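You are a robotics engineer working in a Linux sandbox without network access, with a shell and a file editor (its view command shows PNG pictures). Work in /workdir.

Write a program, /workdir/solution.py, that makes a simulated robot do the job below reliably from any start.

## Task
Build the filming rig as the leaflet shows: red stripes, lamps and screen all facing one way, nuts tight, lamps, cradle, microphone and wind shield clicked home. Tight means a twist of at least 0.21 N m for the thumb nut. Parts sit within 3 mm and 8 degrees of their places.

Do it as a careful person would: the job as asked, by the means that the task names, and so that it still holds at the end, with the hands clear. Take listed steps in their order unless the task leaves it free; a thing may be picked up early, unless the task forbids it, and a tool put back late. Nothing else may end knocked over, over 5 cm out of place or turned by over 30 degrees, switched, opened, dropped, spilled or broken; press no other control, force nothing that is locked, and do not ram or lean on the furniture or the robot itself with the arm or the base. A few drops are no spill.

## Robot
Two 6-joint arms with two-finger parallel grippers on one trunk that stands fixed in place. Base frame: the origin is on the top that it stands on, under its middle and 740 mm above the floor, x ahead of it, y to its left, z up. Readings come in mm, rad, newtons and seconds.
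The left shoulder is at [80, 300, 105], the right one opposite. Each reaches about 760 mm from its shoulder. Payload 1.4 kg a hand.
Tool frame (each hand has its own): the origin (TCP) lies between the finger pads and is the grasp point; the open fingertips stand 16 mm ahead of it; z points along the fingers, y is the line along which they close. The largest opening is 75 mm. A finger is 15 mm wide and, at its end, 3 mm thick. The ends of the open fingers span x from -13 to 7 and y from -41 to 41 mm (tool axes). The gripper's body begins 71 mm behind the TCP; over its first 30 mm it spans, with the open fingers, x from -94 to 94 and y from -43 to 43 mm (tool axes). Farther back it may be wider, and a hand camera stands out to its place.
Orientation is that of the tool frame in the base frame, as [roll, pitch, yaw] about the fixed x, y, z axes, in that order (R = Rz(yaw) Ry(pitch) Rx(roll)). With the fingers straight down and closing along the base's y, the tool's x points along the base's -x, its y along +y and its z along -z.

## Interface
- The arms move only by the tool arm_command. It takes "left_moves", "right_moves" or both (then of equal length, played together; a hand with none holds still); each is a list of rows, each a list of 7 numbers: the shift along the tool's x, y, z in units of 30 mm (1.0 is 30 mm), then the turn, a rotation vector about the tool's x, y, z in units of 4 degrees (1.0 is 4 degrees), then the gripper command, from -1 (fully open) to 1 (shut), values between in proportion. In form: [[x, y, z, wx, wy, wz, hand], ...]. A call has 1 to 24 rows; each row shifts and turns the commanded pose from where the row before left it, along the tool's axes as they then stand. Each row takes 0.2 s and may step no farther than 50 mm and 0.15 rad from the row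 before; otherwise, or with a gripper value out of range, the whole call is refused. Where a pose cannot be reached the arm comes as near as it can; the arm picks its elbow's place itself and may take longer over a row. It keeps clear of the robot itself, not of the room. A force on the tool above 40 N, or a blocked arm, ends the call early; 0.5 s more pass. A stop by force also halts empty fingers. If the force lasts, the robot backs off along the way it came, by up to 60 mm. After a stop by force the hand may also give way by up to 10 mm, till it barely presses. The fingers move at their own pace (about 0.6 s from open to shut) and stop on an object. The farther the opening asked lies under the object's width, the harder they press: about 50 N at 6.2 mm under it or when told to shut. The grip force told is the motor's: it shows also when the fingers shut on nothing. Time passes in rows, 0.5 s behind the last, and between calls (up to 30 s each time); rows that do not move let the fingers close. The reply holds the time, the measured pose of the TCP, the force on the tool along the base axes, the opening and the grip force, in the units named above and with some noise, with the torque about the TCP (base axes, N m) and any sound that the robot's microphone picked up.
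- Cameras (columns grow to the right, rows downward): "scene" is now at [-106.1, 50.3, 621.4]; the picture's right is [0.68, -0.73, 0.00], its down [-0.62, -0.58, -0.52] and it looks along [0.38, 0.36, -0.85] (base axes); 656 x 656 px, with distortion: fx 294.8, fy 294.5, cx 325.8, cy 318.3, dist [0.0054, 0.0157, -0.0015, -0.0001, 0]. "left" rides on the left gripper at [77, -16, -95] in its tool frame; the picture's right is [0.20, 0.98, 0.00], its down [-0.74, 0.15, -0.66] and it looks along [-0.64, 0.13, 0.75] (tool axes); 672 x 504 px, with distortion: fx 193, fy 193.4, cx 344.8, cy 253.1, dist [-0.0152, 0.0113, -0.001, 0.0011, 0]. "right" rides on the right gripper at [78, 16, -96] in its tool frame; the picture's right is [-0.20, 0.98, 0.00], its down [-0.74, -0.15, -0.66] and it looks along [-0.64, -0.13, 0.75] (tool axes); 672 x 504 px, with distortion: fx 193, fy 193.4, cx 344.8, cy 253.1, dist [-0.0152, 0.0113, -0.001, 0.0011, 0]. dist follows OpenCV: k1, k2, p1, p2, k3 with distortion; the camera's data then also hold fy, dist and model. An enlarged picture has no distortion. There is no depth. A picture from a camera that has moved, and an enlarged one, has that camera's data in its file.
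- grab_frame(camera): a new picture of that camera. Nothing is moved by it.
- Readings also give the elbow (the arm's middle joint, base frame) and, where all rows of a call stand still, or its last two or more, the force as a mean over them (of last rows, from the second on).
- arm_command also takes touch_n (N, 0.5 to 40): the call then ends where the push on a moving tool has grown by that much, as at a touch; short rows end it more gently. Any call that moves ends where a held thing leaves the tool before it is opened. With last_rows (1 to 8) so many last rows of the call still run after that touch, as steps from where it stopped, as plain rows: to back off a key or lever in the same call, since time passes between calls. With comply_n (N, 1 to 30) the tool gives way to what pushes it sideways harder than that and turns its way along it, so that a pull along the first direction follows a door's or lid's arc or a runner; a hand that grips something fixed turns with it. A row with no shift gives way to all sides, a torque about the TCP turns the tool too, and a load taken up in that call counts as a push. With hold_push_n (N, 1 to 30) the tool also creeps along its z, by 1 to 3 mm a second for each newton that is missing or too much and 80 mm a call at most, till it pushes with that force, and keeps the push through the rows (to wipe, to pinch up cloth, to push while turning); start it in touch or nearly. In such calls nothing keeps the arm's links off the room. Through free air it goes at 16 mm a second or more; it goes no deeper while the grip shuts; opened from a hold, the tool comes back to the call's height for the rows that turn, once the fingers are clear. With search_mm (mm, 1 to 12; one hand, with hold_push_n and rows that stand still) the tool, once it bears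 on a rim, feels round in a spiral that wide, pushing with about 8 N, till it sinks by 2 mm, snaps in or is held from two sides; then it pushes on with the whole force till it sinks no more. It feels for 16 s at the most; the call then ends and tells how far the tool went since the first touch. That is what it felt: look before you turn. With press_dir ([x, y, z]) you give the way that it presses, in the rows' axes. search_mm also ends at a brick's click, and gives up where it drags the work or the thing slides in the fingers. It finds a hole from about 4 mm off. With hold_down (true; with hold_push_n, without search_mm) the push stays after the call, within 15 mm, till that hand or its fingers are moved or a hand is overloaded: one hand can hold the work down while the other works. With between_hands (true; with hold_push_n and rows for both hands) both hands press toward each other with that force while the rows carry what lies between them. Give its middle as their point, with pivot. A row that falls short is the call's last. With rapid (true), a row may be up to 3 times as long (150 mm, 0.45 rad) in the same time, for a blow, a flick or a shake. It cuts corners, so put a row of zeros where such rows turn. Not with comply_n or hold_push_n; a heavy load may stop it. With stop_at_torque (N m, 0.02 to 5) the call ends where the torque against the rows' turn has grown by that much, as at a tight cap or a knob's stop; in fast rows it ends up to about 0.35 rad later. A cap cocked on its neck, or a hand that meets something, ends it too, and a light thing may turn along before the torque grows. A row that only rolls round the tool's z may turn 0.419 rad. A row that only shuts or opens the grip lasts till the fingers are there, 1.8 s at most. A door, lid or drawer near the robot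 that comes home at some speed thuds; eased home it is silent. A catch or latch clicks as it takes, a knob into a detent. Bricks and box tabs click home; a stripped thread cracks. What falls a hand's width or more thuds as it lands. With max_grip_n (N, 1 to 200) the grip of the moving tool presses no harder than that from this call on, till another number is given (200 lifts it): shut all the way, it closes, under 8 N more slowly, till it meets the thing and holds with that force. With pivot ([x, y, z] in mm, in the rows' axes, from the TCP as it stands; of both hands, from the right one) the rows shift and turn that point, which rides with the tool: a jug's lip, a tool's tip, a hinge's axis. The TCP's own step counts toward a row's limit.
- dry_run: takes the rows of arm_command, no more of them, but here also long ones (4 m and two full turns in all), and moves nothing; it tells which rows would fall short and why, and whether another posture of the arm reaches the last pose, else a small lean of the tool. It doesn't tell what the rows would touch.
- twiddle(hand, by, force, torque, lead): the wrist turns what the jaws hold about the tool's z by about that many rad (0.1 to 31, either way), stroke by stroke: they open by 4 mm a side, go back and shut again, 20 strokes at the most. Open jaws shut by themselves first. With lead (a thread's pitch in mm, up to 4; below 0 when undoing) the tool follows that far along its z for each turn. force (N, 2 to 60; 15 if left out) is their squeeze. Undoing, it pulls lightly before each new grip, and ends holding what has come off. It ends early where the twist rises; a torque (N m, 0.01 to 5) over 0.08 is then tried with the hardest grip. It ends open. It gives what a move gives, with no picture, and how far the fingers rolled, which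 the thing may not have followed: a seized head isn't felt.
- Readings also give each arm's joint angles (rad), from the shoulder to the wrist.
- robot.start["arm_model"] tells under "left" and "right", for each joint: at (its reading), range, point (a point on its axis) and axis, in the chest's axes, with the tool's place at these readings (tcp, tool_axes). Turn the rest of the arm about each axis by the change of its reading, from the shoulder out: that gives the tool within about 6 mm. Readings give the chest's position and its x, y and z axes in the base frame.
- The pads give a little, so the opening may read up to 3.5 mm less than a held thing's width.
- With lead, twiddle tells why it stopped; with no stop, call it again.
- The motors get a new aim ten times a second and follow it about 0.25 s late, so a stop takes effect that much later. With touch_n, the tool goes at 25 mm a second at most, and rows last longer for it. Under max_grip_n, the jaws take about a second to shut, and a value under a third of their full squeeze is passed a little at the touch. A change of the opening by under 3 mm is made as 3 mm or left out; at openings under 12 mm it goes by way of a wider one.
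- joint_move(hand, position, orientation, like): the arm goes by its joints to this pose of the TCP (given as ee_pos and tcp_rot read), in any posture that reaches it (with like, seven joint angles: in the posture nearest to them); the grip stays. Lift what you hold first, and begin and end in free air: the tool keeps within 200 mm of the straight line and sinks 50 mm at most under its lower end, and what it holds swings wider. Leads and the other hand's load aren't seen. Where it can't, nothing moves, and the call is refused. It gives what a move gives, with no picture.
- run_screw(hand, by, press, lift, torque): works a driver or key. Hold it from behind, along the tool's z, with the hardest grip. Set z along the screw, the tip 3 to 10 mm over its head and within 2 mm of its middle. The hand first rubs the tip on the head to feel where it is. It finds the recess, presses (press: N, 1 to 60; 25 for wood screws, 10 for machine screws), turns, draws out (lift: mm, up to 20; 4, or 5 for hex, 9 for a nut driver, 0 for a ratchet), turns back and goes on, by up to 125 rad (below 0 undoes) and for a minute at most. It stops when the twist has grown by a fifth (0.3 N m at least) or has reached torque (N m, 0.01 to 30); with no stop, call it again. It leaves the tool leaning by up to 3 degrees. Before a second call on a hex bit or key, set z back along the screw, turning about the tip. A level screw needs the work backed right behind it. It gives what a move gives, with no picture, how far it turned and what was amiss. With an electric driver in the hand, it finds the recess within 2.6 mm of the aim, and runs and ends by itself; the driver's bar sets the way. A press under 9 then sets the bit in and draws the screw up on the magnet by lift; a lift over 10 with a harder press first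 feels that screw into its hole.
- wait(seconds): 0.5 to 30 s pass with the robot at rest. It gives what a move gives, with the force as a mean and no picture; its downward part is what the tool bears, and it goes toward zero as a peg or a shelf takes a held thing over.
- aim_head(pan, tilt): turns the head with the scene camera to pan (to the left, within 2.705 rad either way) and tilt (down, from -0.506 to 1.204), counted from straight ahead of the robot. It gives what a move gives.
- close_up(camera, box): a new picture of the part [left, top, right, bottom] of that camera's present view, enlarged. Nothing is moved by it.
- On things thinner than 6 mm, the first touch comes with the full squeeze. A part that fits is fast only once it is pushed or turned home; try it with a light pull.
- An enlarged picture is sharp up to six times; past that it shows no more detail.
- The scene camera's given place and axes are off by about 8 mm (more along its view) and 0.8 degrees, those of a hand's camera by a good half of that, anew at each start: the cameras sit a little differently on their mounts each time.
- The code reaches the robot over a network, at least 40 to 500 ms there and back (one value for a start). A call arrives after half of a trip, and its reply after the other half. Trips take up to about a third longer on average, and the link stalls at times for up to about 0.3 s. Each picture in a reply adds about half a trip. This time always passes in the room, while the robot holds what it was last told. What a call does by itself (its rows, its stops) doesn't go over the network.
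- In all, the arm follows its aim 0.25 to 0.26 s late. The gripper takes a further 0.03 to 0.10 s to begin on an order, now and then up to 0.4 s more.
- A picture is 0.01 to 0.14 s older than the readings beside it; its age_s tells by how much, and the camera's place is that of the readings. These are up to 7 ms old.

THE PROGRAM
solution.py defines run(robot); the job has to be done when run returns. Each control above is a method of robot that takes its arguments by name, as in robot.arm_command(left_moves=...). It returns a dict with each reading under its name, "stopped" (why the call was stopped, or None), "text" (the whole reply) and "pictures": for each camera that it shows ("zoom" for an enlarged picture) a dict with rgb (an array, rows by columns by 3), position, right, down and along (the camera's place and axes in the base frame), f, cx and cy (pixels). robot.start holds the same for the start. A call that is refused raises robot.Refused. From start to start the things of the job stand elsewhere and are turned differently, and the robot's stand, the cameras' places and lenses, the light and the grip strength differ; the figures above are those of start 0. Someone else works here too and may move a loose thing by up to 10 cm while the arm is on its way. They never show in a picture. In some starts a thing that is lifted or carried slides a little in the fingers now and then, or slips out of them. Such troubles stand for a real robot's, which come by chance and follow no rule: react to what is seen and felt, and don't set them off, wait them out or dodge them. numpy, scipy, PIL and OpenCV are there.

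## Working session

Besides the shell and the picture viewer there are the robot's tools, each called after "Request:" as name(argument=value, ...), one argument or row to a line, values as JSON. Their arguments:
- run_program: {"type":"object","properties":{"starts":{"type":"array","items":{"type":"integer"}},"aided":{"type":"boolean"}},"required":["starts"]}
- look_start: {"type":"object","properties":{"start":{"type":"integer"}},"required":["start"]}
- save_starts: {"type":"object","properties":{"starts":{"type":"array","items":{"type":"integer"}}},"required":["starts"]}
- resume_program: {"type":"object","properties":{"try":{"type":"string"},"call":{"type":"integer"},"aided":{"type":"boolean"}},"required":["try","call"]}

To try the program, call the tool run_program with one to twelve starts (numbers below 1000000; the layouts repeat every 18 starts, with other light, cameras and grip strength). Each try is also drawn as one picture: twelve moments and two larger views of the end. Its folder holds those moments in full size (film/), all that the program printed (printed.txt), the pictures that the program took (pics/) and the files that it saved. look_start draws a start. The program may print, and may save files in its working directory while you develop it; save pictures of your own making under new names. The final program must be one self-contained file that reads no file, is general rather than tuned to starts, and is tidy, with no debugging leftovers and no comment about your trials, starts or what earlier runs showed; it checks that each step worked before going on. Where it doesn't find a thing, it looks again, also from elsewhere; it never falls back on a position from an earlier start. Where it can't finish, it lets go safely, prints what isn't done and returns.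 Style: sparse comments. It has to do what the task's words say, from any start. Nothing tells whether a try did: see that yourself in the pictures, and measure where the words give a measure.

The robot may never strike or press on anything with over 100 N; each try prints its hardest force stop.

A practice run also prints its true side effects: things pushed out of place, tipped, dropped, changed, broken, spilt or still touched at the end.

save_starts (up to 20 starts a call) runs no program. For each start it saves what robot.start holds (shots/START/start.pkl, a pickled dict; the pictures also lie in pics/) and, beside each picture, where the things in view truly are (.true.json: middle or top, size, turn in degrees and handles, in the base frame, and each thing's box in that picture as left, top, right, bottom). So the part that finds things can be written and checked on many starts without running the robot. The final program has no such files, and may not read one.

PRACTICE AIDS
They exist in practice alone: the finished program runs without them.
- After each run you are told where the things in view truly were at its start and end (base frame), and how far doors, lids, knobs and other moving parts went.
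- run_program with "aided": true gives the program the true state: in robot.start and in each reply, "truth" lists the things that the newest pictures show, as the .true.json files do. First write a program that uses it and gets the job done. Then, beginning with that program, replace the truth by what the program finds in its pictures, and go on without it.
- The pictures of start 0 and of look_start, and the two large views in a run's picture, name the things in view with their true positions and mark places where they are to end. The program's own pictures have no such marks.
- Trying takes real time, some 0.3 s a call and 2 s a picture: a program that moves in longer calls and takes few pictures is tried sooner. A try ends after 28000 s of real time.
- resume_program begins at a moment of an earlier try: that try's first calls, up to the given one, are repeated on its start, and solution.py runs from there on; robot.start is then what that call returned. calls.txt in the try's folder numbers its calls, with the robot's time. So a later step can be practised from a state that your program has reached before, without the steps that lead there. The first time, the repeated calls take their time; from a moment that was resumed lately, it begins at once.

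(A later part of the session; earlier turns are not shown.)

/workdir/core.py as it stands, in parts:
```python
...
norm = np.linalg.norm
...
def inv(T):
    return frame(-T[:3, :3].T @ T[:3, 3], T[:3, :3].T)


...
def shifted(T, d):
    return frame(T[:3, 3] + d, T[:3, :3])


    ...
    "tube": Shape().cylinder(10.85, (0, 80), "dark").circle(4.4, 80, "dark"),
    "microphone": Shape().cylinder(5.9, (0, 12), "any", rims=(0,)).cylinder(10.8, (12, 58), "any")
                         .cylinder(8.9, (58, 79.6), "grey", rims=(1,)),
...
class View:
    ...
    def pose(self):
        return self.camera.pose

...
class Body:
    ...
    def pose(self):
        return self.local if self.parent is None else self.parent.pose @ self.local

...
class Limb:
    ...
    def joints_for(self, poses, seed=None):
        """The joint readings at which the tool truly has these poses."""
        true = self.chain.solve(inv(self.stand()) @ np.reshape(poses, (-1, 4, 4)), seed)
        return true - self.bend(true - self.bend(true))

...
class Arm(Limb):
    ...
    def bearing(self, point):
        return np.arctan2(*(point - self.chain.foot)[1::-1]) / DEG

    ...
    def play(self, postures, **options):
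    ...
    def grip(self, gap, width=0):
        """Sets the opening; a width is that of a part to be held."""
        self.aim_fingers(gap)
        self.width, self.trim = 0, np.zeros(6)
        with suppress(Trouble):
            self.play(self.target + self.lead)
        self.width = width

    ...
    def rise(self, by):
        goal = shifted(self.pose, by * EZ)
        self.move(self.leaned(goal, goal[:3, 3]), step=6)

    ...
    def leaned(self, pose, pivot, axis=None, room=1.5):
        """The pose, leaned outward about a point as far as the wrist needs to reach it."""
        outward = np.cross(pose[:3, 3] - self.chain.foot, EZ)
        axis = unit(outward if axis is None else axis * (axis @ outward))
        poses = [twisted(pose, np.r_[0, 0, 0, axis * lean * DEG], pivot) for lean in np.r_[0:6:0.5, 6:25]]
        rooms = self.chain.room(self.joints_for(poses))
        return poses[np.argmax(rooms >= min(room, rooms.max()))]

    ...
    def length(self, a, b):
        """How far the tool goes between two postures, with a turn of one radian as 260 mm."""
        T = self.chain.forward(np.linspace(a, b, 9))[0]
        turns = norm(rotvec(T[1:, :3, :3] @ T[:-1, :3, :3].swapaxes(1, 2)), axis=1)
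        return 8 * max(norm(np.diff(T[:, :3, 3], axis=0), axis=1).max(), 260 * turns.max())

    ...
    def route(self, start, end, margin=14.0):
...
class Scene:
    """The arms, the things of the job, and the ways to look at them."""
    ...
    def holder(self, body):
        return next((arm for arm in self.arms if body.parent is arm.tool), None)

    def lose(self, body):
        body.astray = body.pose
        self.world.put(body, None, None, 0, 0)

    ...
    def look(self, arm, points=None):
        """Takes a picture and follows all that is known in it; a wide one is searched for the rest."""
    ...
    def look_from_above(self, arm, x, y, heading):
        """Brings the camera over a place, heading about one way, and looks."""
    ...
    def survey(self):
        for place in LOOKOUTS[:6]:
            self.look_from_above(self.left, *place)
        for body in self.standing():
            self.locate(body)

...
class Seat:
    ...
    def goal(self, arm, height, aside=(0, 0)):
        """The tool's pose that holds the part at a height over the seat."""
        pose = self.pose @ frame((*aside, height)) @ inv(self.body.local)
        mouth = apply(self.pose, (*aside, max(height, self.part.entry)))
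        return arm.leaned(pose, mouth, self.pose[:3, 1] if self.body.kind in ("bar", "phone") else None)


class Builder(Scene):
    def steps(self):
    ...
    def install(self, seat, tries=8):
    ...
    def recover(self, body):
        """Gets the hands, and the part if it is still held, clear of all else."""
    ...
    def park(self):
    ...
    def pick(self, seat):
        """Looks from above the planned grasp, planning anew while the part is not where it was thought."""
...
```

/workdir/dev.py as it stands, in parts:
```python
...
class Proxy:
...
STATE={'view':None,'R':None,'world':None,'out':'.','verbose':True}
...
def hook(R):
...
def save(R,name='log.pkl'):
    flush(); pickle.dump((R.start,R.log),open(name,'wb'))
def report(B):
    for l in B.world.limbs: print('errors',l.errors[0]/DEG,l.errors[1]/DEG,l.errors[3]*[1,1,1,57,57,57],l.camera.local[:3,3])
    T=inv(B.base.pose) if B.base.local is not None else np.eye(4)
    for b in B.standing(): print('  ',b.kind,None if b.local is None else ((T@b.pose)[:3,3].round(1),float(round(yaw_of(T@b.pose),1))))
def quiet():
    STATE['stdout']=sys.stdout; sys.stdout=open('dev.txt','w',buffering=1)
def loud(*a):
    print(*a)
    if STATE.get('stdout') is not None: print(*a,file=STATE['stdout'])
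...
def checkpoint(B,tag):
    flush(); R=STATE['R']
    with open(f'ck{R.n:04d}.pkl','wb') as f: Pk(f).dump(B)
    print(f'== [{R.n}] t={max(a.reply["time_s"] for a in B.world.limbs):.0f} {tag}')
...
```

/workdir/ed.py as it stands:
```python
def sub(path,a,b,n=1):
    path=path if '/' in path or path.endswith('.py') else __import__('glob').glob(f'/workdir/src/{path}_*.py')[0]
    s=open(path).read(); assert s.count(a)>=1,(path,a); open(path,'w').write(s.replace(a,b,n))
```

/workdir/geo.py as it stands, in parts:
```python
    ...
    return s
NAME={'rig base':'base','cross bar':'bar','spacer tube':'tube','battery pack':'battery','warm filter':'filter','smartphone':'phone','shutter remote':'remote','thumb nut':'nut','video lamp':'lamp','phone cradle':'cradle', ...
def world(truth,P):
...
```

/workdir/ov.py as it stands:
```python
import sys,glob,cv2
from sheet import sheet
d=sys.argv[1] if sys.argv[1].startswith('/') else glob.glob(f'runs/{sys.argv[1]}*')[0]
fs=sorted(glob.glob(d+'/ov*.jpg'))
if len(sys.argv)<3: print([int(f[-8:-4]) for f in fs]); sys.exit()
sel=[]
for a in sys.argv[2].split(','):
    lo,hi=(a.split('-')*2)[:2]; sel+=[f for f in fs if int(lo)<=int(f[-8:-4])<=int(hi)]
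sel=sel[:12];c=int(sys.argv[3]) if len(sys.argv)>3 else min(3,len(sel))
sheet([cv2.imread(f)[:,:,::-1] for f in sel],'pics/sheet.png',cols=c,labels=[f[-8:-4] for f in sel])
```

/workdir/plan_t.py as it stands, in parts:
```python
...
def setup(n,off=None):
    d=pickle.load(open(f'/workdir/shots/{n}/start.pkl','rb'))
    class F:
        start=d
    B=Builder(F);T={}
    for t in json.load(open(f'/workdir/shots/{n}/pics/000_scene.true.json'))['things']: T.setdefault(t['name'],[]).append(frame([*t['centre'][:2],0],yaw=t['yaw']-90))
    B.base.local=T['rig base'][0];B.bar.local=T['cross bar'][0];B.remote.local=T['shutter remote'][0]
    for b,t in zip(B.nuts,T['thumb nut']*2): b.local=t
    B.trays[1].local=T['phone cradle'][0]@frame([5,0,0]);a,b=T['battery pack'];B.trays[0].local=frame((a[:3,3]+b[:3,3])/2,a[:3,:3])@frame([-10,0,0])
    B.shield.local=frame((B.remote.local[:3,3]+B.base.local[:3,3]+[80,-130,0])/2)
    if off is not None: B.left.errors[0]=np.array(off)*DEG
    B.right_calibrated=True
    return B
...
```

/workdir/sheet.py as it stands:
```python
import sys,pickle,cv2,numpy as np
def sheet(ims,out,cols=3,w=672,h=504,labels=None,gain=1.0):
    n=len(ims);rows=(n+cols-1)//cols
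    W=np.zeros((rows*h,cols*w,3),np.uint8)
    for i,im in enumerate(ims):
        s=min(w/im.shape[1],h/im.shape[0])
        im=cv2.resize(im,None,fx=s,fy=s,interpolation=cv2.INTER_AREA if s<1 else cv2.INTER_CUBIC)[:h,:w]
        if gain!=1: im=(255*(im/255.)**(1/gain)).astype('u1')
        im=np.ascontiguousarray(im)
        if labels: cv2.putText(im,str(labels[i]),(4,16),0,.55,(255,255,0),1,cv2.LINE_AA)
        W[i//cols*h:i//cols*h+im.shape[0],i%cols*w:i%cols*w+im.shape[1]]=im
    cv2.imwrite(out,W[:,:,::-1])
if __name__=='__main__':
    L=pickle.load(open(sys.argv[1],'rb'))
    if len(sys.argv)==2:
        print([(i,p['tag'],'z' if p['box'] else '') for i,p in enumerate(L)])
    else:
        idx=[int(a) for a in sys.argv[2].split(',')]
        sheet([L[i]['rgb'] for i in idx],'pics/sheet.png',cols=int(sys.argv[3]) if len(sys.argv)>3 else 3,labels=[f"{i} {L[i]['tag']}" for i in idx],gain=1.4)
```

```bash
cd /workdir && (time python3 plan_t.py $(for n in 0 1 2 3 4 5 6 7 8; do echo $n:11 $n:-4; done) > /tmp/p1.txt) 2>&1 | grep real & cd /workdir; python3 plan_t.py $(for n in 9 10 11 12 13 14 15 16 17; do echo $n:11 $n:-4; done) > /tmp/p2.txt; wait; cat /tmp/p1.txt /tmp/p2.txt | grep -v 'give\|take' | cut -c1-130
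```

```text
real	1m1.374s
start 0:11 [240. 400.   0.]
start 0:-4 [240. 400.   0.]
start 1:11 [240. 400.   0.]
start 1:-4 [240. 400.   0.]
start 2:11 [240. 300.   0.]
  pick l phone      [ 0. 56. 54.] w 8.4 drop 0 at [142. 641.  58.] head 98 lean 0 room [22.] self [158.] 2.0s
    set r phone      [ -0. -58.  56.] w 8.4 drop 0 at [200. 242. 190.] head 90 lean 55 room [52.] self [271.] 3.0s
start 2:-4 [240. 300.   0.]
  pick l phone      [ 0. 56. 54.] w 8.4 drop 0 at [142. 641.  58.] head 98 lean 0 room [17.] self [142.] 2.2s
    set r phone      [ -0. -58.  56.] w 8.4 drop 0 at [200. 242. 190.] head 90 lean 55 room [52.] self [271.] 3.0s
start 3:11 [240. 400.   0.]
  pick r battery    [ 0.  0. 52.] w 11.7 drop 4 at [200. 204.  56.] head 92 lean 50 room [72.] self [297.] 0.4s
    set r battery    [-0. -0. 52.] w 11.7 drop 11 at [184. 265. 180.] head 90 lean 50 room [36.] self [243.] 0.4s
start 3:-4 [240. 400.   0.]
  pick l lamp       [ 8.  0. 68.] w 53.6 drop 0 at [148. 202.  76.] head 2 lean 15 room [17.] self [4.] 2.8s
    set l lamp       [ 8.  0. 68.] w 53.6 drop 0 at [208. 535. 162.] head 0 lean 15 room [7.] self [130.] 2.9s
  pick r battery    [ 0.  0. 52.] w 11.7 drop 4 at [200. 204.  56.] head 92 lean 50 room [72.] self [297.] 0.3s
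    set r battery    [-0. -0. 52.] w 11.7 drop 11 at [184. 265. 180.] head 90 lean 50 room [36.] self [243.] 0.3s
  pick r filter     [ 0.  0. 57.] w 3.4 drop 8 at [250. 206.  61.] head 92 lean 55 room [65.] self [309.] 0.3s
    set r filter     [-0. -0. 57.] w 3.4 drop 8 at [212. 265. 177.] head 90 lean 55 room [45.] self [269.] 0.3s
start 4:11 [240. 350.   0.]
start 4:-4 [240. 350.   0.]
start 5:11 [240. 400.   0.]
start 5:-4 [240. 400.   0.]
start 6:11 [240. 400.   0.]
start 6:-4 [240. 400.   0.]
start 7:11 [240. 300.   0.]
  pick l phone      [ 0. 56. 54.] w 8.4 drop 0 at [148. 612.  58.] head 98 lean 0 room [23.] self [146.] 2.2s
    set r phone      [ -0. -58.  56.] w 8.4 drop 0 at [200. 242. 190.] head 90 lean 50 room [41.] self [243.] 3.0s
start 7:-4 [240. 300.   0.]
  pick l phone      [ 0. 56. 54.] w 8.4 drop 0 at [148. 612.  58.] head 98 lean 0 room [20.] self [136.] 2.3s
    set r phone      [ -0. -58.  56.] w 8.4 drop 0 at [200. 242. 190.] head 90 lean 50 room [41.] self [243.] 3.1s
start 8:11 [240. 400.   0.]
start 8:-4 [240. 400.   0.]
start 9:11 [240. 300.   0.]
  pick l phone      [ 0. 30. 54.] w 8.4 drop 0 at [177. 662.  58.] head 73 lean 0 room [15.] self [135.] 1.9s
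    set r phone      [  0. -58.  56.] w 8.4 drop 0 at [200. 242. 190.] head 90 lean 60 room [61.] self [293.] 2.7s
start 9:-4 [240. 300.   0.]
  pick l phone      [ 0. 56. 54.] w 8.4 drop 0 at [185. 687.  58.] head 73 lean 15 room [32.] self [170.] 2.0s
    set r phone      [  0. -58.  56.] w 8.4 drop 0 at [200. 242. 190.] head 90 lean 65 room [69.] self [308.] 2.7s
start 10:11 [240. 300.   0.]
  pick l phone      [ 0. 56. 54.] w 8.4 drop 0 at [126. 649.  58.] head 88 lean 0 room [21.] self [140.] 1.7s
    set r phone      [ -0. -58.  56.] w 8.4 drop 0 at [200. 242. 190.] head 90 lean 55 room [52.] self [271.] 2.5s
start 10:-4 [240. 300.   0.]
  pick l phone      [ 0. 56. 54.] w 8.4 drop 0 at [126. 649.  58.] head 88 lean 0 room [16.] self [131.] 1.7s
    set r phone      [ -0. -58.  56.] w 8.4 drop 0 at [200. 242. 190.] head 90 lean 55 room [52.] self [271.] 2.5s
start 11:11 [240. 400.   0.]
start 11:-4 [240. 400.   0.]
start 12:11 [240. 300.   0.]
  pick l phone      [ 0. 56. 54.] w 8.4 drop 0 at [164. 629.  58.] head 98 lean 0 room [24.] self [165.] 2.1s
    set r phone      [  0. -45.  56.] w 8.4 drop 0 at [200. 255. 190.] head 90 lean 60 room [57.] self [291.] 2.8s
start 12:-4 [240. 300.   0.]
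  pick l phone      [ 0. 56. 54.] w 8.4 drop 0 at [164. 629.  58.] head 98 lean 0 room [18.] self [145.] 2.3s
    set r phone      [  0. -45.  56.] w 8.4 drop 0 at [200. 255. 190.] head 90 lean 60 room [57.] self [291.] 3.2s
start 13:11 [240. 350.   0.]
start 13:-4 [240. 350.   0.]
start 14:11 [240. 300.   0.]
  pick l phone      [ 0. 56. 54.] w 8.4 drop 0 at [171. 649.  58.] head 88 lean 0 room [16.] self [143.] 1.9s
    set r phone      [ -0. -58.  56.] w 8.4 drop 0 at [200. 242. 190.] head 90 lean 55 room [52.] self [271.] 2.7s
start 14:-4 [240. 300.   0.]
  pick l phone      [ 0. 56. 54.] w 8.4 drop 0 at [171. 649.  58.] head 88 lean 0 room [15.] self [137.] 1.9s
    set r phone      [ -0. -58.  56.] w 8.4 drop 0 at [200. 242. 190.] head 90 lean 55 room [52.] self [271.] 2.6s
start 15:11 [240. 300.   0.]
  pick l phone      [ 0. 56. 54.] w 8.4 drop 0 at [152. 621.  58.] head 93 lean 0 room [24.] self [149.] 2.0s
    set r phone      [ -0. -58.  56.] w 8.4 drop 0 at [200. 242. 190.] head 90 lean 50 room [41.] self [244.] 2.8s
start 15:-4 [240. 300.   0.]
  pick l phone      [ 0. 56. 54.] w 8.4 drop 0 at [152. 621.  58.] head 93 lean 0 room [19.] self [135.] 2.1s
    set r phone      [ -0. -58.  56.] w 8.4 drop 0 at [200. 242. 190.] head 90 lean 50 room [41.] self [244.] 2.8s
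start 16:11 [240. 400.   0.]
start 16:-4 [240. 400.   0.]
start 17:11 [240. 300.   0.]
  pick l phone      [ 0. 30. 54.] w 8.4 drop 0 at [129. 677.  58.] head 80 lean 0 room [19.] self [145.] 1.7s
    set r phone      [  0. -58.  56.] w 8.4 drop 0 at [200. 242. 190.] head 90 lean 60 room [61.] self [293.] 2.3s
start 17:-4 [240. 300.   0.]
  pick l phone      [ 0. 56. 54.] w 8.4 drop 0 at [134. 703.  58.] head 80 lean 15 room [32.] self [170.] 1.8s
    set r phone      [  0. -58.  56.] w 8.4 drop 0 at [200. 242. 190.] head 90 lean 65 room [69.] self [307.] 2.5s
```

```bash
cd /workdir && cat > solution.py <<'E'
import sys; sys.path.insert(0,'/workdir')
from dev import *
NAMES={'remote':'shutter remote','microphone':'stick microphone','shield':'wind shield','tube':'spacer tube','bar':'cross bar','nut':'thumb nut','cradle':'phone cradle','lamp':'video lamp','battery':'battery pack','filter':'warm filter','phone':'smartphone'}
START=int(os.getcwd().split('start')[-1]) if 'start' in os.getcwd() else -1
DROP={5:0,6:0,12:8}
def truth(R,b,at):
    ts=[t for t in R.last_truth if t['name']==NAMES[b.kind]]
    return min(ts,key=lambda t:norm(np.array(t['centre'][:2])-at[:2])) if ts else None
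def record(B,R,b):
    at=b.astray[:3,3]; checkpoint(B,f'{b.kind} FALLEN at {at.round()}'); a=B.left
    for turn,off in ((0,0),(70,25)):
        p=at[:2]+off
        B.look_from_above(a,*p,a.bearing(at)+turn)
        B.look(a,np.array([(at[0]+i*110,at[1]+j*110,0) for i in (-1,1) for j in (-1,1)]))
        if t:=truth(R,b,at):
            c=np.array(t['centre'],float); r=norm(t['size'])/2+15
            B.look(a,np.array([c+(i*r,j*r,0) for i in (-1,1) for j in (-1,1)]))
    loud('FALLEN',b.kind,R.n,at.round(),t and (t['centre'],t.get('size'),t['yaw']))
def drop(B,R,seat,rng):
    b=seat.body; B.pick(seat); a=B.holder(b)
    end=a.joints_for(seat.goal(a,seat.part.entry+16) if seat.parent.root is B.base else a.leaned(shifted(B.base.pose,(-40,0,160))@inv(b.local),B.base.pose[:3,3]))[0]
    path=np.array(a.route(a.q,end)); s=np.r_[0,np.cumsum([a.length(p,q) for p,q in pairwise(path)])]
    u=np.linspace(0,s[-1]*rng.uniform(0.05,0.9),20); q=np.array([np.interp(u,s,path[:,j]) for j in range(6)]).T
    a.play(q); a.target,a.lead=q[-1],np.zeros(6); a.grip(a.gap+22); B.lose(b); a.rise(30); record(B,R,b)
def run(robot):
    quiet(); R=Proxy(robot); hook(R); t0=time.time(); rng=np.random.default_rng(START); loud(os.getcwd())
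    try:
        B=Builder(R); B.survey(); report(B); checkpoint(B,'survey')
        def search(self,b,last):
            b.astray=last; record(self,R,b); raise KeyError('fallen')
        Scene.search=search
        seats=list(B.steps())
        if DROP.get(START)==0: seats.append(seats.pop(5))
        for k,seat in enumerate(seats):
            STATE['seat']=seat
            if k>=DROP.get(START,99):
                STATE['seat']=None
                if seat.parent.local is None or seat.parent.root is not B.base: seat.parent,seat.place=B.base,(-40,0,130 if k>7 else 60)
                try: drop(B,R,seat,rng)
                except Trouble as e:
                    loud('drop trouble',seat.body.kind,e); B.recover(seat.body)
                    if a:=B.holder(seat.body): a.grip(70); B.lose(seat.body); a.rise(30); record(B,R,seat.body)
                continue
            B.install(seat); checkpoint(B,f'{k} {seat.body.kind} done')
        B.park(); report(B); loud('finished')
    except Exception:
        print(traceback.format_exc()); loud(traceback.format_exc()[-200:])
    loud('calls',R.n,'pics',R.npic,'real',round(time.time()-t0))
    save(R)
E
cat tr.py; grep -n "Trying" dev.py knock.py ov.py; head -c 600 runs/023_start0/printed.txt
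```

```text
import sys,glob,re
for d in sorted(glob.glob(f'runs/{sys.argv[1]}*')):
    print(d[5:]); last=''; n=0; out=[]
    for l in open(d+'/dev.txt'):
        if m:=re.match(r'\s*\[(\d+)\]',l): n=m.group(1)
        if l.startswith('Trying') or 'SLIP' in l or l.startswith('Stopped'):
            t=re.sub(r'stopped in row \d+ |; the commanded.*|Trying the |again','',l.strip())[:90]
            if t!=last: out.append(f'{n}:{t}')
            else: out[-1]+='+'
            last=t
    for o in out: print('   ',o)
finished
calls 736 pics 190 real 2177
```

```bash
cd /workdir && sed -i "s/l.startswith('Trying')/l.startswith('Trouble with') or 'FALLEN' in l or 'no click' in l/; s/Trying the |again/Trouble with the /" tr.py && python3 -c "import ast;ast.parse(open('solution.py').read())"
```

```text
(no output)
```

Request:
run_program(
  starts=[2,3,4,8,9,5,6,12],
  aided=true,
)

```text
start 2: the program ran to its end; ended at 1424 s after 826 calls; force stops 1, the hardest at 40 N; side effects: none; picture: runs/024_start2/film.png
truly, at the start (base frame, mm): rig base middle [240.0, 300.0, 61.0], turned 90.0 degrees; cross bar middle [406.0, 304.0, 7.0], turned 95.0 degrees; spacer tube middle [263.0, 601.0, 44.0], turned 98.0 degrees; battery pack middle [195.0, -82.0, 31.0], turned 93.0 degrees; warm filter middle [245.0, -79.0, 35.0], turned 93.0 degrees; spacer tube middle [255.0, 662.0, 44.0], turned 98.0 degrees; battery pack middle [190.0, 14.0, 31.0], turned 93.0 degrees; warm filter middle [240.0, 17.0, 35.0], turned 93.0 degrees; smartphone middle [149.0, 585.0, 40.0], turned 98.0 degrees; shutter remote middle [408.0, 3.0, 9.0], turned 126.0 degrees; thumb nut middle [412.0, 511.0, 8.0], turned 68.0 degrees; video lamp middle [132.0, -85.0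, 44.0], turned 93.0 degrees; thumb nut middle [393.0, 589.0, 8.0], turned 110.0 degrees; video lamp middle [126.0, 11.0, 44.0], turned 93.0 degrees; phone cradle middle [204.0, 593.0, 45.0], turned 98.0 degrees; stick microphone middle [272.0, 539.0, 49.0], turned 98.0 degrees
truly, at the end (base frame, mm): rig base middle [240.0, 300.0, 61.0], turned 90.0 degrees; cross bar middle [200.0, 301.0, 99.0], turned 90.0 degrees; spacer tube middle [201.0, 225.0, 52.0], turned 44.0 degrees; battery pack middle [184.0, 436.0, 155.0], turned 90.0 degrees; warm filter middle [213.0, 436.0, 151.0], turned 90.0 degrees; battery pack middle [184.0, 166.0, 155.0], turned 89.0 degrees; warm filter middle [213.0, 166.0, 151.0], turned 90.0 degrees; smartphone middle [201.0, 301.0, 170.0], turned 90.0 degrees; shutter remote middle [269.0, 344.0, 21.0], turned 90.0 degrees; thumb nut middle [200.0, 225.0, 113.0], turned -20.0 degrees; video lamp middle [197.0, 166.0, 130.0], turned 90.0 degrees; thumb nut middle [200.0, 375.0, 113.0], turned 74.0 degrees; video lamp middle [197.0, 436.0, 130.0], turned 90.0 degrees; phone cradle middle [200.0, 301.0, 131.0], turned 90.0 degrees; stick microphone middle [270.0, 250.0, 55.0], turned 60.0 degrees; wind shield middle [270.0, 250.0, 91.0], turned -137.0 degrees
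/workdir/runs/024_start2
finished
calls 826 pics 193 real 2200

start 3: the program ran to its end; ended at 336 s after 214 calls; force stops 0; side effects: none; picture: runs/024_start3/film.png
truly, at the start (base frame, mm): rig base middle [240.0, 400.0, 61.0], turned 90.0 degrees; cross bar middle [406.0, 391.0, 7.0], turned 74.0 degrees; spacer tube middle [248.0, 705.0, 44.0], turned 76.0 degrees; battery pack middle [203.0, 108.0, 31.0], turned 92.0 degrees; warm filter middle [253.0, 110.0, 35.0], turned 92.0 degrees; spacer tube middle [264.0, 765.0, 44.0], turned 76.0 degrees; battery pack middle [200.0, 204.0, 31.0], turned 92.0 degrees; warm filter middle [250.0, 206.0, 35.0], turned 92.0 degrees; smartphone middle [137.0, 734.0, 40.0], turned 76.0 degrees; shutter remote middle [345.0, 73.0, 9.0], turned 92.0 degrees; thumb nut middle [384.0, 620.0, 8.0], turned 124.0 degrees; video lamp middle [139.0, 107.0, 44.0], turned 92.0 degrees; thumb nut middle [341.0, 686.0, 8.0], turned 119.0 degrees; video lamp middle [136.0, 203.0, 44.0], turned 92.0 degrees; phone cradle middle [190.0, 720.0, 45.0], turned 76.0 degrees; stick microphone middle [233.0, 645.0, 49.0], turned 76.0 degrees
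truly, at the end (base frame, mm): rig base middle [240.0, 400.0, 61.0], turned 90.0 degrees; cross bar middle [406.0, 391.0, 7.0], turned 74.0 degrees; spacer tube middle [200.0, 324.0, 52.0], turned 60.0 degrees; battery pack middle [203.0, 108.0, 31.0], turned 92.0 degrees; warm filter middle [253.0, 110.0, 35.0], turned 92.0 degrees; spacer tube middle [264.0, 765.0, 44.0], turned 76.0 degrees; battery pack middle [200.0, 204.0, 31.0], turned 92.0 degrees; warm filter middle [250.0, 206.0, 35.0], turned 92.0 degrees; smartphone middle [137.0, 734.0, 40.0], turned 76.0 degrees; shutter remote middle [270.0, 444.0, 21.0], turned 90.0 degrees; thumb nut middle [384.0, 620.0, 8.0], turned 124.0 degrees; video lamp middle [139.0, 107.0, 44.0], turned 92.0 degrees; thumb nut middle [341.0, 686.0, 8.0], turned 119.0 degrees; video lamp middle [136.0, 203.0, 44.0], turned 92.0 degrees; phone cradle middle [190.0, 720.0, 45.0], turned 76.0 degrees; stick microphone middle [270.0, 350.0, 55.0], turned 15.0 degrees
/workdir/runs/024_start3
int(B,f'{k} {seat.body.kind} done')
    ~~~~~~~~~^^^^^^
  File "/workdir/core.py", line 1741, in install
    raise Trouble(f"the {body.kind} cannot be set in")
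core.Trouble: the tube cannot be set in

calls 214 pics 53 real 528

start 4: the program ran to its end; ended at 1220 s after 758 calls; force stops 0; side effects: none; picture: runs/024_start4/film.png
truly, at the start (base frame, mm): rig base middle [240.0, 350.0, 61.0], turned 90.0 degrees; cross bar middle [363.0, 356.0, 7.0], turned 93.0 degrees; spacer tube middle [238.0, 681.0, 44.0], turned 92.0 degrees; battery pack middle [205.0, -23.0, 31.0], turned 90.0 degrees; warm filter middle [255.0, -23.0, 35.0], turned 90.0 degrees; spacer tube middle [235.0, 743.0, 44.0], turned 92.0 degrees; battery pack middle [205.0, 73.0, 31.0], turned 90.0 degrees; warm filter middle [255.0, 73.0, 35.0], turned 90.0 degrees; smartphone middle [123.0, 677.0, 40.0], turned 92.0 degrees; shutter remote middle [437.0, 62.0, 9.0], turned 70.0 degrees; thumb nut middle [345.0, 557.0, 8.0], turned 108.0 degrees; video lamp middle [141.0, -22.0, 44.0], turned 90.0 degrees; thumb nut middle [363.0, 637.0, 8.0], turned 112.0 degrees; video lamp middle [141.0, 74.0, 44.0], turned 90.0 degrees; phone cradle middle [178.0, 679.0, 45.0], turned 92.0 degrees; stick microphone middle [240.0, 619.0, 49.0], turned 92.0 degrees
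truly, at the end (base frame, mm): rig base middle [240.0, 350.0, 61.0], turned 90.0 degrees; cross bar middle [201.0, 350.0, 99.0], turned 90.0 degrees; spacer tube middle [199.0, 275.0, 52.0], turned 60.0 degrees; battery pack middle [184.0, 485.0, 155.0], turned 91.0 degrees; warm filter middle [213.0, 485.0, 151.0], turned 90.0 degrees; battery pack middle [184.0, 214.0, 155.0], turned 91.0 degrees; warm filter middle [213.0, 215.0, 151.0], turned 91.0 degrees; smartphone middle [201.0, 349.0, 170.0], turned 89.0 degrees; shutter remote middle [271.0, 394.0, 21.0], turned 90.0 degrees; thumb nut middle [200.0, 275.0, 113.0], turned 43.0 degrees; video lamp middle [197.0, 215.0, 130.0], turned 91.0 degrees; thumb nut middle [200.0, 425.0, 113.0], turned 42.0 degrees; video lamp middle [197.0, 485.0, 130.0], turned 90.0 degrees; phone cradle middle [201.0, 350.0, 131.0], turned 90.0 degrees; stick microphone middle [270.0, 300.0, 55.0], turned 60.0 degrees; wind shield middle [270.0, 300.0, 91.0], turned 31.0 degrees
/workdir/runs/024_start4
finished
calls 758 pics 185 real 2018

start 8: the program ran to its end; ended at 602 s after 404 calls; force stops 0; side effects: rig remote is still touched; picture: runs/024_start8/film.png
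truly, at the start (base frame, mm): rig base middle [240.0, 400.0, 61.0], turned 90.0 degrees; cross bar middle [425.0, 402.0, 7.0], turned 85.0 degrees; spacer tube middle [271.0, 707.0, 44.0], turned 77.0 degrees; battery pack middle [233.0, 59.0, 31.0], turned 119.0 degrees; warm filter middle [277.0, 83.0, 35.0], turned 119.0 degrees; spacer tube middle [285.0, 767.0, 44.0], turned 77.0 degrees; battery pack middle [186.0, 142.0, 31.0], turned 119.0 degrees; warm filter middle [230.0, 167.0, 35.0], turned 119.0 degrees; smartphone middle [159.0, 733.0, 40.0], turned 77.0 degrees; shutter remote middle [369.0, 94.0, 9.0], turned 122.0 degrees; thumb nut middle [272.0, 570.0, 8.0], turned 99.0 degrees; video lamp middle [177.0, 27.0, 44.0], turned 119.0 degrees; thumb nut middle [405.0, 716.0, 8.0], turned 60.0 degrees; video lamp middle [130.0, 111.0, 44.0], turned 119.0 degrees; phone cradle middle [212.0, 720.0, 45.0], turned 77.0 degrees; stick microphone middle [257.0, 646.0, 49.0], turned 77.0 degrees
truly, at the end (base frame, mm): rig base middle [240.0, 400.0, 61.0], turned 90.0 degrees; cross bar middle [425.0, 402.0, 7.0], turned 85.0 degrees; battery pack middle [233.0, 59.0, 31.0], turned 119.0 degrees; warm filter middle [277.0, 83.0, 35.0], turned 119.0 degrees; battery pack middle [186.0, 142.0, 31.0], turned 119.0 degrees; warm filter middle [230.0, 167.0, 35.0], turned 119.0 degrees; smartphone middle [159.0, 733.0, 40.0], turned 77.0 degrees; shutter remote middle [271.0, 444.0, 22.0], turned 90.0 degrees; thumb nut middle [272.0, 570.0, 8.0], turned 99.0 degrees; video lamp middle [177.0, 27.0, 44.0], turned 119.0 degrees; video lamp middle [130.0, 111.0, 44.0], turned 119.0 degrees; phone cradle middle [212.0, 720.0, 45.0], turned 77.0 degrees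; wind shield middle [387.0, 184.0, 20.0], turned 90.0 degrees; phone holder middle [217.0, 719.0, 10.0], turned 77.0 degrees; leaflet middle [-19.0, 635.0, 133.0], turned 87.0 degrees; lamp holder middle [201.0, 95.0, 10.0], turned 119.0 degrees
/workdir/runs/024_start8
t(B,f'{k} {seat.body.kind} done')
    ~~~~~~~~~^^^^^^
  File "/workdir/core.py", line 1741, in install
    raise Trouble(f"the {body.kind} cannot be set in")
core.Trouble: the remote cannot be set in

calls 404 pics 82 real 946

start 9: the program ran to its end; ended at 1435 s after 818 calls; force stops 1, the hardest at 40 N; side effects: rig phone is still touched; picture: runs/024_start9/film.png
truly, at the start (base frame, mm): rig base middle [240.0, 300.0, 61.0], turned 90.0 degrees; cross bar middle [409.0, 306.0, 7.0], turned 102.0 degrees; spacer tube middle [278.0, 599.0, 44.0], turned 73.0 degrees; battery pack middle [247.0, -28.0, 31.0], turned 101.0 degrees; warm filter middle [297.0, -19.0, 35.0], turned 101.0 degrees; spacer tube middle [296.0, 659.0, 44.0], turned 73.0 degrees; battery pack middle [230.0, 67.0, 31.0], turned 101.0 degrees; warm filter middle [279.0, 76.0, 35.0], turned 101.0 degrees; smartphone middle [168.0, 633.0, 40.0], turned 73.0 degrees; shutter remote middle [436.0, 58.0, 9.0], turned 126.0 degrees; thumb nut middle [445.0, 505.0, 8.0], turned 117.0 degrees; video lamp middle [185.0, -40.0, 44.0], turned 101.0 degrees; thumb nut middle [385.0, 555.0, 8.0], turned 125.0 degrees; video lamp middle [167.0, 55.0, 44.0], turned 101.0 degrees; phone cradle middle [221.0, 617.0, 45.0], turned 73.0 degrees; stick microphone middle [261.0, 540.0, 49.0], turned 73.0 degrees
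truly, at the end (base frame, mm): rig base middle [240.0, 300.0, 61.0], turned 90.0 degrees; cross bar middle [201.0, 300.0, 99.0], turned 90.0 degrees; spacer tube middle [200.0, 225.0, 52.0], turned 15.0 degrees; battery pack middle [184.0, 435.0, 155.0], turned 90.0 degrees; warm filter middle [213.0, 435.0, 151.0], turned 90.0 degrees; battery pack middle [184.0, 165.0, 155.0], turned 91.0 degrees; warm filter middle [213.0, 165.0, 151.0], turned 90.0 degrees; smartphone middle [405.0, 63.0, 149.0], turned 18.0 degrees; thumb nut middle [200.0, 225.0, 113.0], turned 8.0 degrees; video lamp middle [197.0, 165.0, 130.0], turned 91.0 degrees; video lamp middle [197.0, 435.0, 130.0], turned 90.0 degrees; phone cradle middle [201.0, 300.0, 131.0], turned 90.0 degrees; stick microphone middle [270.0, 250.0, 55.0], turned -15.0 degrees; wind shield middle [270.0, 250.0, 91.0], turned -136.0 degrees; lamp holder middle [229.0, 18.0, 10.0], turned 101.0 degrees
/workdir/runs/024_start9
nt(B,f'{k} {seat.body.kind} done')
    ~~~~~~~~~^^^^^^
  File "/workdir/core.py", line 1741, in install
    raise Trouble(f"the {body.kind} cannot be set in")
core.Trouble: the phone cannot be set in

calls 818 pics 198 real 2205

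start 5: the program ran to its end; ended at 701 s after 397 calls; force stops 0; side effects: none; picture: runs/024_start5/film.png
truly, at the start (base frame, mm): rig base middle [240.0, 400.0, 61.0], turned 90.0 degrees; cross bar middle [385.0, 423.0, 7.0], turned 82.0 degrees; spacer tube middle [236.0, 683.0, 44.0], turned 94.0 degrees; battery pack middle [245.0, 75.0, 31.0], turned 103.0 degrees; warm filter middle [294.0, 86.0, 35.0], turned 103.0 degrees; spacer tube middle [232.0, 745.0, 44.0], turned 94.0 degrees; battery pack middle [223.0, 169.0, 31.0], turned 103.0 degrees; warm filter middle [272.0, 180.0, 35.0], turned 103.0 degrees; smartphone middle [121.0, 676.0, 40.0], turned 94.0 degrees; shutter remote middle [385.0, 83.0, 9.0], turned 114.0 degrees; thumb nut middle [303.0, 653.0, 8.0], turned 94.0 degrees; video lamp middle [183.0, 61.0, 44.0], turned 103.0 degrees; thumb nut middle [374.0, 720.0, 8.0], turned 113.0 degrees; video lamp middle [161.0, 154.0, 44.0], turned 103.0 degrees; phone cradle middle [176.0, 679.0, 45.0], turned 94.0 degrees; stick microphone middle [240.0, 621.0, 49.0], turned 94.0 degrees
truly, at the end (base frame, mm): rig base middle [240.0, 400.0, 61.0], turned 90.0 degrees; cross bar middle [239.0, 414.0, 34.0], turned 96.0 degrees; spacer tube middle [324.0, 583.0, 11.0], turned 111.0 degrees; battery pack middle [126.0, 368.0, 6.0], turned 86.0 degrees; warm filter middle [338.0, 269.0, 2.0], turned 0.0 degrees; spacer tube middle [231.0, 745.0, 44.0], turned 94.0 degrees; battery pack middle [278.0, 251.0, 6.0], turned -92.0 degrees; warm filter middle [275.0, 308.0, 14.0], turned 117.0 degrees; smartphone middle [236.0, 451.0, 22.0], turned 45.0 degrees; shutter remote middle [353.0, 394.0, 15.0], turned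 88.0 degrees; thumb nut middle [312.0, 612.0, 8.0], turned 96.0 degrees; video lamp middle [91.0, 17.0, 34.0], turned 89.0 degrees; thumb nut middle [317.0, 683.0, 8.0], turned -107.0 degrees; video lamp middle [-9.0, 125.0, 22.0], turned 110.0 degrees; phone cradle middle [159.0, 564.0, 27.0], turned 110.0 degrees; stick microphone middle [321.0, 381.0, 11.0], turned 180.0 degrees
/workdir/runs/024_start5
FALLEN remote 45 [339. 381.  61.] ([337.0, 375.0, 15.0], [50.0, 30.0, 18.0], 106.0)
FALLEN microphone 69 [275. 417.  51.] ([328.0, 381.0, 11.0], [22.0, 22.0, 81.0], -169.0)
FALLEN shield 92 [311. 324.  70.] None
FALLEN tube 116 [265. 569. 107.] ([324.0, 583.0, 11.0], [22.0, 22.0, 80.0], 111.0)
drop trouble tube something is in the hand's way
FALLEN nut 147 [299. 617.  36.] ([312.0, 612.0, 8.0], [30.0, 30.0, 15.0], 96.0)
FALLEN nut 171 [302. 644. 103.] ([312.0, 612.0, 8.0], [30.0, 30.0, 15.0], 96.0)
FALLEN cradle 196 [207. 558. 108.] ([219.0, 557.0, 37.0], [156.0, 20.0, 74.0], 92.0)
FALLEN lamp 221 [169. 179.  47.] ([183.0, 61.0, 44.0], [54.0, 44.0, 72.0], 103.0)
FALLEN lamp 245 [192.  85.  59.] ([91.0, 17.0, 34.0], [54.0, 44.0, 72.0], 89.0)
FALLEN battery 269 [207. 383. 165.] ([126.0, 368.0, 6.0], [36.0, 12.0, 54.0], 86.0)
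FALLEN battery 293 [224. 322. 120.] ([266.0, 246.0, 12.0], [36.0, 12.0, 54.0], -76.0)
FALLEN filter 318 [301. 202.  78.] ([272.0, 180.0, 35.0], [46.0, 4.0, 62.0], 103.0)
FALLEN filter 343 [258. 300. 102.] ([295.0, 303.0, 24.0], [46.0, 4.0, 62.0], 110.0)
FALLEN phone 370 [196. 433. 163.] ([230.0, 453.0, 37.0], [147.0, 9.0, 71.0], 46.0)
FALLEN bar 395 [202. 412. 151.] ([239.0, 414.0, 34.0], [320.0, 36.0, 14.0], 96.0)
finished
calls 397 pics 156 real 908

start 6: the program ran to its end; ended at 747 s after 421 calls; force stops 0; side effects: none; picture: runs/024_start6/film.png
truly, at the start (base frame, mm): rig base middle [240.0, 400.0, 61.0], turned 90.0 degrees; cross bar middle [402.0, 387.0, 7.0], turned 80.0 degrees; spacer tube middle [277.0, 708.0, 44.0], turned 79.0 degrees; battery pack middle [240.0, 14.0, 31.0], turned 111.0 degrees; warm filter middle [287.0, 32.0, 35.0], turned 111.0 degrees; spacer tube middle [289.0, 769.0, 44.0], turned 79.0 degrees; battery pack middle [206.0, 103.0, 31.0], turned 111.0 degrees; warm filter middle [252.0, 121.0, 35.0], turned 111.0 degrees; smartphone middle [164.0, 731.0, 40.0], turned 79.0 degrees; shutter remote middle [450.0, 165.0, 9.0], turned 90.0 degrees; thumb nut middle [424.0, 593.0, 8.0], turned 121.0 degrees; video lamp middle [180.0, -9.0, 44.0], turned 111.0 degrees; thumb nut middle [368.0, 629.0, 8.0], turned 67.0 degrees; video lamp middle [146.0, 81.0, 44.0], turned 111.0 degrees; phone cradle middle [218.0, 720.0, 45.0], turned 79.0 degrees; stick microphone middle [265.0, 647.0, 49.0], turned 79.0 degrees
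truly, at the end (base frame, mm): rig base middle [240.0, 400.0, 61.0], turned 90.0 degrees; cross bar middle [250.0, 411.0, 27.0], turned 75.0 degrees; spacer tube middle [367.0, 571.0, 11.0], turned 18.0 degrees; battery pack middle [218.0, 8.0, 26.0], turned 113.0 degrees; warm filter middle [326.0, 55.0, 14.0], turned 111.0 degrees; spacer tube middle [219.0, 505.0, 52.0], turned 91.0 degrees; battery pack middle [370.0, 108.0, 6.0], turned 0.0 degrees; warm filter middle [240.0, 329.0, 14.0], turned 38.0 degrees; smartphone middle [164.0, 425.0, 16.0], turned -170.0 degrees; shutter remote middle [195.0, 363.0, 21.0], turned 60.0 degrees; thumb nut middle [363.0, 405.0, 8.0], turned 50.0 degrees; video lamp middle [81.0, 11.0, 36.0], turned 109.0 degrees; thumb nut middle [249.0, 567.0, 8.0], turned -9.0 degrees; video lamp middle [285.0, 231.0, 27.0], turned -55.0 degrees; phone cradle middle [209.0, 596.0, 26.0], turned 92.0 degrees; stick microphone middle [285.0, 589.0, 11.0], turned -106.0 degrees
/workdir/runs/024_start6
FALLEN remote 45 [394. 352.  41.] ([384.0, 347.0, 23.0], [50.0, 30.0, 18.0], 89.0)
FALLEN microphone 70 [312. 544.  46.] ([302.0, 544.0, 41.0], [22.0, 22.0, 81.0], 79.0)
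FALLEN shield 95 [285. 298.  45.] None
FALLEN tube 121 [325. 539. 131.] ([380.0, 570.0, 11.0], [22.0, 22.0, 80.0], 33.0)
FALLEN tube 146 [229. 510. 145.] ([219.0, 506.0, 52.0], [22.0, 22.0, 80.0], 90.0)
FALLEN nut 170 [329. 408. 137.] ([366.0, 404.0, 8.0], [30.0, 30.0, 15.0], 49.0)
FALLEN nut 195 [274. 546. 116.] ([249.0, 567.0, 8.0], [30.0, 30.0, 15.0], -9.0)
FALLEN cradle 220 [260. 615.  87.] ([209.0, 596.0, 26.0], [156.0, 20.0, 74.0], 92.0)
FALLEN lamp 245 [220. 272. 119.] ([298.0, 231.0, 27.0], [54.0, 44.0, 72.0], -52.0)
FALLEN lamp 269 [220.  31.  89.] ([81.0, 11.0, 36.0], [54.0, 44.0, 72.0], 109.0)
FALLEN battery 294 [251.  21.  85.] ([218.0, 8.0, 26.0], [36.0, 12.0, 54.0], 113.0)
FALLEN battery 318 [221. 333. 150.] ([370.0, 108.0, 6.0], [36.0, 12.0, 54.0], 0.0)
FALLEN filter 343 [304.  64.  44.] ([326.0, 55.0, 14.0], [46.0, 4.0, 62.0], 111.0)
FALLEN filter 367 [218. 380. 173.] ([252.0, 333.0, 23.0], [46.0, 4.0, 62.0], 47.0)
FALLEN phone 393 [232. 474. 160.] ([225.0, 405.0, 86.0], [147.0, 9.0, 71.0], 175.0)
FALLEN bar 419 [254. 417. 134.] ([250.0, 411.0, 27.0], [320.0, 36.0, 14.0], 75.0)
finished
calls 421 pics 164 real 955

start 12: the program ran to its end; ended at 1251 s after 788 calls; force stops 0; side effects: rig lamp0 is still touched; picture: runs/024_start12/film.png
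truly, at the start (base frame, mm): rig base middle [240.0, 300.0, 61.0], turned 90.0 degrees; cross bar middle [406.0, 294.0, 7.0], turned 94.0 degrees; spacer tube middle [285.0, 589.0, 44.0], turned 98.0 degrees; battery pack middle [177.0, -83.0, 31.0], turned 78.0 degrees; warm filter middle [226.0, -93.0, 35.0], turned 78.0 degrees; spacer tube middle [277.0, 651.0, 44.0], turned 98.0 degrees; battery pack middle [197.0, 11.0, 31.0], turned 78.0 degrees; warm filter middle [246.0, 1.0, 35.0], turned 78.0 degrees; smartphone middle [172.0, 573.0, 40.0], turned 98.0 degrees; shutter remote middle [364.0, -41.0, 9.0], turned 124.0 degrees; thumb nut middle [393.0, 507.0, 8.0], turned 71.0 degrees; video lamp middle [115.0, -70.0, 44.0], turned 78.0 degrees; thumb nut middle [457.0, 577.0, 8.0], turned 96.0 degrees; video lamp middle [134.0, 24.0, 44.0], turned 78.0 degrees; phone cradle middle [226.0, 581.0, 45.0], turned 98.0 degrees; stick microphone middle [294.0, 528.0, 49.0], turned 98.0 degrees
truly, at the end (base frame, mm): rig base middle [240.0, 300.0, 61.0], turned 90.0 degrees; cross bar middle [199.0, 300.0, 99.0], turned 90.0 degrees; spacer tube middle [200.0, 225.0, 52.0], turned 46.0 degrees; battery pack middle [216.0, 4.0, 26.0], turned 78.0 degrees; warm filter middle [342.0, 10.0, 2.0], turned 82.0 degrees; spacer tube middle [200.0, 374.0, 52.0], turned 90.0 degrees; battery pack middle [288.0, 113.0, 6.0], turned 73.0 degrees; warm filter middle [406.0, 4.0, 2.0], turned -177.0 degrees; smartphone middle [117.0, 569.0, 15.0], turned 96.0 degrees; shutter remote middle [269.0, 344.0, 21.0], turned 90.0 degrees; thumb nut middle [200.0, 225.0, 113.0], turned -22.0 degrees; video lamp middle [85.0, -10.0, 39.0], turned 83.0 degrees; thumb nut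 middle [200.0, 375.0, 113.0], turned 42.0 degrees; video lamp middle [332.0, 311.0, 28.0], turned -158.0 degrees; phone cradle middle [227.0, 495.0, 30.0], turned 84.0 degrees; stick microphone middle [270.0, 250.0, 55.0], turned 61.0 degrees
/workdir/runs/024_start12
FALLEN cradle 601 [240. 502.  83.] ([222.0, 495.0, 30.0], [156.0, 20.0, 74.0], 86.0)
FALLEN lamp 627 [225. 389. 126.] ([332.0, 311.0, 28.0], [54.0, 44.0, 72.0], -158.0)
FALLEN lamp 652 [150. -23.  66.] ([155.0, -24.0, 56.0], [54.0, 44.0, 72.0], 81.0)
FALLEN battery 676 [229.  -7.  95.] ([225.0, 2.0, 41.0], [36.0, 12.0, 54.0], 78.0)
FALLEN battery 700 [246. 127. 100.] ([288.0, 113.0, 6.0], [36.0, 12.0, 54.0], 73.0)
FALLEN filter 725 [285.  22. 104.] ([249.0, 0.0, 35.0], [46.0, 4.0, 62.0], 78.0)
FALLEN filter 749 [264. 222. 160.] ([342.0, 10.0, 2.0], [46.0, 4.0, 62.0], 82.0)
FALLEN phone 785 [157. 591.  81.] ([117.0, 569.0, 15.0], [147.0, 9.0, 71.0], 96.0)
finished
calls 788 pics 210 real 2154
```

```bash
cd /workdir; python3 tr.py 024 | grep -v FALLEN
```

```text
024_start12
    269:bar: it does not go in.
024_start2
024_start3
    92:shield: (left hand): the held thing left the tool
    173:tube: something is in the hand's way.+++++++
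024_start4
024_start5
024_start6
024_start8
    78:remote: it does not go in.+++++++
024_start9
    125:shield: it does not go in.
    793:phone: something is in the hand's way.
    800:phone: no clear way for the arm.++++++
```

```bash
cd /workdir && awk '/^ *\[(8[6-9]|9[0-9])\]/' runs/024_start3/dev.txt | cut -c1-230; echo; awk '/^ *\[(15[5-9]|16[0-9]|17[0-9]|18[0-5])\]|Trouble/' runs/024_start3/dev.txt | cut -c1-200 | head -60
```

```text
   [86] fit shield+0 0.90 moved [0.5 1.  0.5] 0.1deg 0.0s
   [86] agreement shield 0.92
   [86] agreement shield 0.92
  [87] t153 settle/move/follow at [329. 174.  25.] F [ 0. -1.  0.] gap 49.7 0.1
  [88] t154 settle/move/follow at [329. 175.  23.] F [ 0.  0. -1.] gap 49.7 0.1
   [89] STOP stopped in row 1 (left hand): the held thing left the tool; the commanded pose is now the measured one
   [90] STOP stopped (left hand): the held thing left the tool; the commanded pose is now the measured one
  [90] t156 pick/seize/grip at [329. 175.  23.] F [0. 1. 0.] gap 25.4 8.7 stopped (left hand): the held thing left the tool; the commanded pose is now the measured one
   [91] STOP stopped in row 2 (left hand): the held thing left the tool; the commanded pose is now the measured one
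  [92] t158 rise/move/follow at [328. 176.  25.] F [0. 0. 0.] gap 23.0 11.6
  [93] t159 rise/move/follow at [327. 176.  36.] F [-2.  0. -2.] gap 23.0 11.3
  [95] t164 install/set_in/travel at [268. 345. 135.] F [-0. -0. -1.] gap 23.0 11.6 OFF [-0.4  0.9 41.4] [ 0.1 -0.  -0. ]
   [96] fit base+2 0.70 moved [ 0.6 -0.1 -0.3] 0.1deg 0.8s
   [96] fit shield+0 0.50 moved [6.8 1.6 1.1] 18.6deg 0.2s
  [97] t168 line_up/move/follow at [267. 347. 124.] F [-0.  1. -0.] gap 32.1 59.3 OFF [ 1.9  1.4 29.9] [ 1.5 -4.7  0.1]
   [98] fit base+2 0.66 moved [-0.3 -0.1 -0.4] 0.2deg 0.3s
   [98] fit shield+0 0.91 moved [-7.2 -1.7  5. ] 10.4deg 0.1s
  [99] t170 line_up/move/follow at [270. 346. 118.] F [3. 1. 2.] gap 32.1 58.6 OFF [-0.9  0.6 28.8] [ 0.1  0.7 -0.2]

Trouble with the shield: stopped in row 2 (left hand): the held thing left the tool; the commanded pose is now the measured one.
  [155] t252 lower/move/follow at [200. 321. 139.] F [ 1.  1. -0.] gap 20.2 58.5 OFF [ 0.8 -0.1 75.2] [-0.2  0.2  0.2]
  [156] t254 lower/move/follow at [200. 321. 127.] F [ 0. -0.  0.] gap 20.2 58.7 OFF [ 0.7 -0.2 63.2] [-0.3  0.3  0.2]
  [157] t255 lower/move/follow at [200. 321. 115.] F [0. 0. 1.] gap 20.2 58.7 OFF [ 0.8  0.1 51.5] [-0.3  0.3  0.2]
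  [158] t257 lower/move/follow at [200. 321. 104.] F [0. 1. 0.] gap 20.2 59.3 OFF [ 0.7  0.6 39.6] [-0.1  0.1  0.3]
  [159] t258 lower/move/follow at [200. 321.  92.] F [1. 0. 1.] gap 20.2 58.7 OFF [ 0.7  0.5 28.1] [-0.1  0.1  0.3]
  [160] t260 lower/move/follow at [200. 321.  80.] F [ 0. -0.  0.] gap 20.2 58.9 OFF [ 0.7  0.  15.9] [ 0.  -0.   0.3]
  [161] t262 lower/move/follow at [200. 321.  68.] F [ 0. -0.  1.] gap 20.2 58.6 OFF [0.9 0.5 4.3] [ 0.  -0.   0.3]
  [162] t263 lower/move/follow at [200. 322.  64.] F [-1. -0.  3.] gap 20.2 58.8 OFF [ 0.4  0.6 -0.1] [ 0.  -0.   0.4]
  [163] t264 set_in/move/follow at [200. 322.  64.] F [ 1. -1.  6.] gap 20.2 59.0 OFF [ 0.2  0.5 -0.2] [-0.1 -0.1  0.5]
  [164] t265 set_in/move/follow at [200. 322.  64.] F [-0.  0.  2.] gap 20.2 59.5 OFF [ 0.7  0.4 -0. ] [ 0.2 -0.2  0.3]
  [165] t266 set_in/let_go/grip at [200. 322.  64.] F [1. 0. 1.] gap 31.3 0.2
  [166] t268 rise/move/follow at [201. 321. 117.] F [-1.  1. -1.] gap 31.3 0.1
   [167] fit base+4 0.73 moved [1.  1.4 0.2] 0.3deg 0.3s
   [168] fit base+4 0.73 moved [-0.1 -0.   0.2] 0.0deg 0.4s
   [168] agreement tube 0.92
   [168] agreement tube 0.92
  [171] t279 install/pick/travel at [266. 761. 116.] F [ 0. -0. -0.] gap 37.3 0.0
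   [172] fit phone tray+3 0.80 moved [-0.6 -0.2  0.1] 0.2deg 0.3s
  [173] t280 pick/move/follow at [266. 761. 104.] F [ 0. -2.  0.] gap 37.3 0.0
Trouble with the tube: something is in the hand's way.
  [174] t283 rise/move/follow at [266. 760. 140.] F [ 0. -1.  0.] gap 37.3 0.0
  [176] t286 install/pick/travel at [266. 760. 111.] F [-0. -1. -1.] gap 37.3 0.1
   [177] fit phone tray+3 0.79 moved [ 0.5 -0.3  0. ] 0.1deg 0.3s
  [178] t287 pick/move/follow at [266. 761. 108.] F [-0. -2. -0.] gap 37.3 0.0
Trouble with the tube: something is in the hand's way.
  [179] t290 rise/move/follow at [267. 761. 148.] F [ 1.  3. -1.] gap 37.3 0.0
  [181] t293 install/pick/travel at [266. 759. 112.] F [-0. -4. -1.] gap 37.3 0.1
   [182] fit phone tray+3 0.79 moved [ 0.7 -0.3 -0.2] 0.0deg 0.4s
  [183] t294 pick/move/follow at [267. 761. 107.] F [-1. -0.  0.] gap 37.3 0.1
   [184] fit phone tray+3 0.88 moved [0.1 0.3 0.2] 0.1deg 0.1s
   [184] agreement tube 0.95
   [184] agreement tube 0.95
  [185] t297 seize/move/follow at [268. 762.  59.] F [-3. -6. -1.] gap 37.3 0.1
Trouble with the tube: something is in the hand's way.
Trouble with the tube: something is in the hand's way.
Trouble with the tube: something is in the hand's way.
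Trouble with the tube: something is in the hand's way.
Trouble with the tube: something is in the hand's way.
Trouble with the tube: something is in the hand's way.
    raise Trouble(f"the {body.kind} cannot be set in")
core.Trouble: the tube cannot be set in
    raise Trouble(f"the {body.kind} cannot be set in")
core.Trouble: the tube cannot be set in
```

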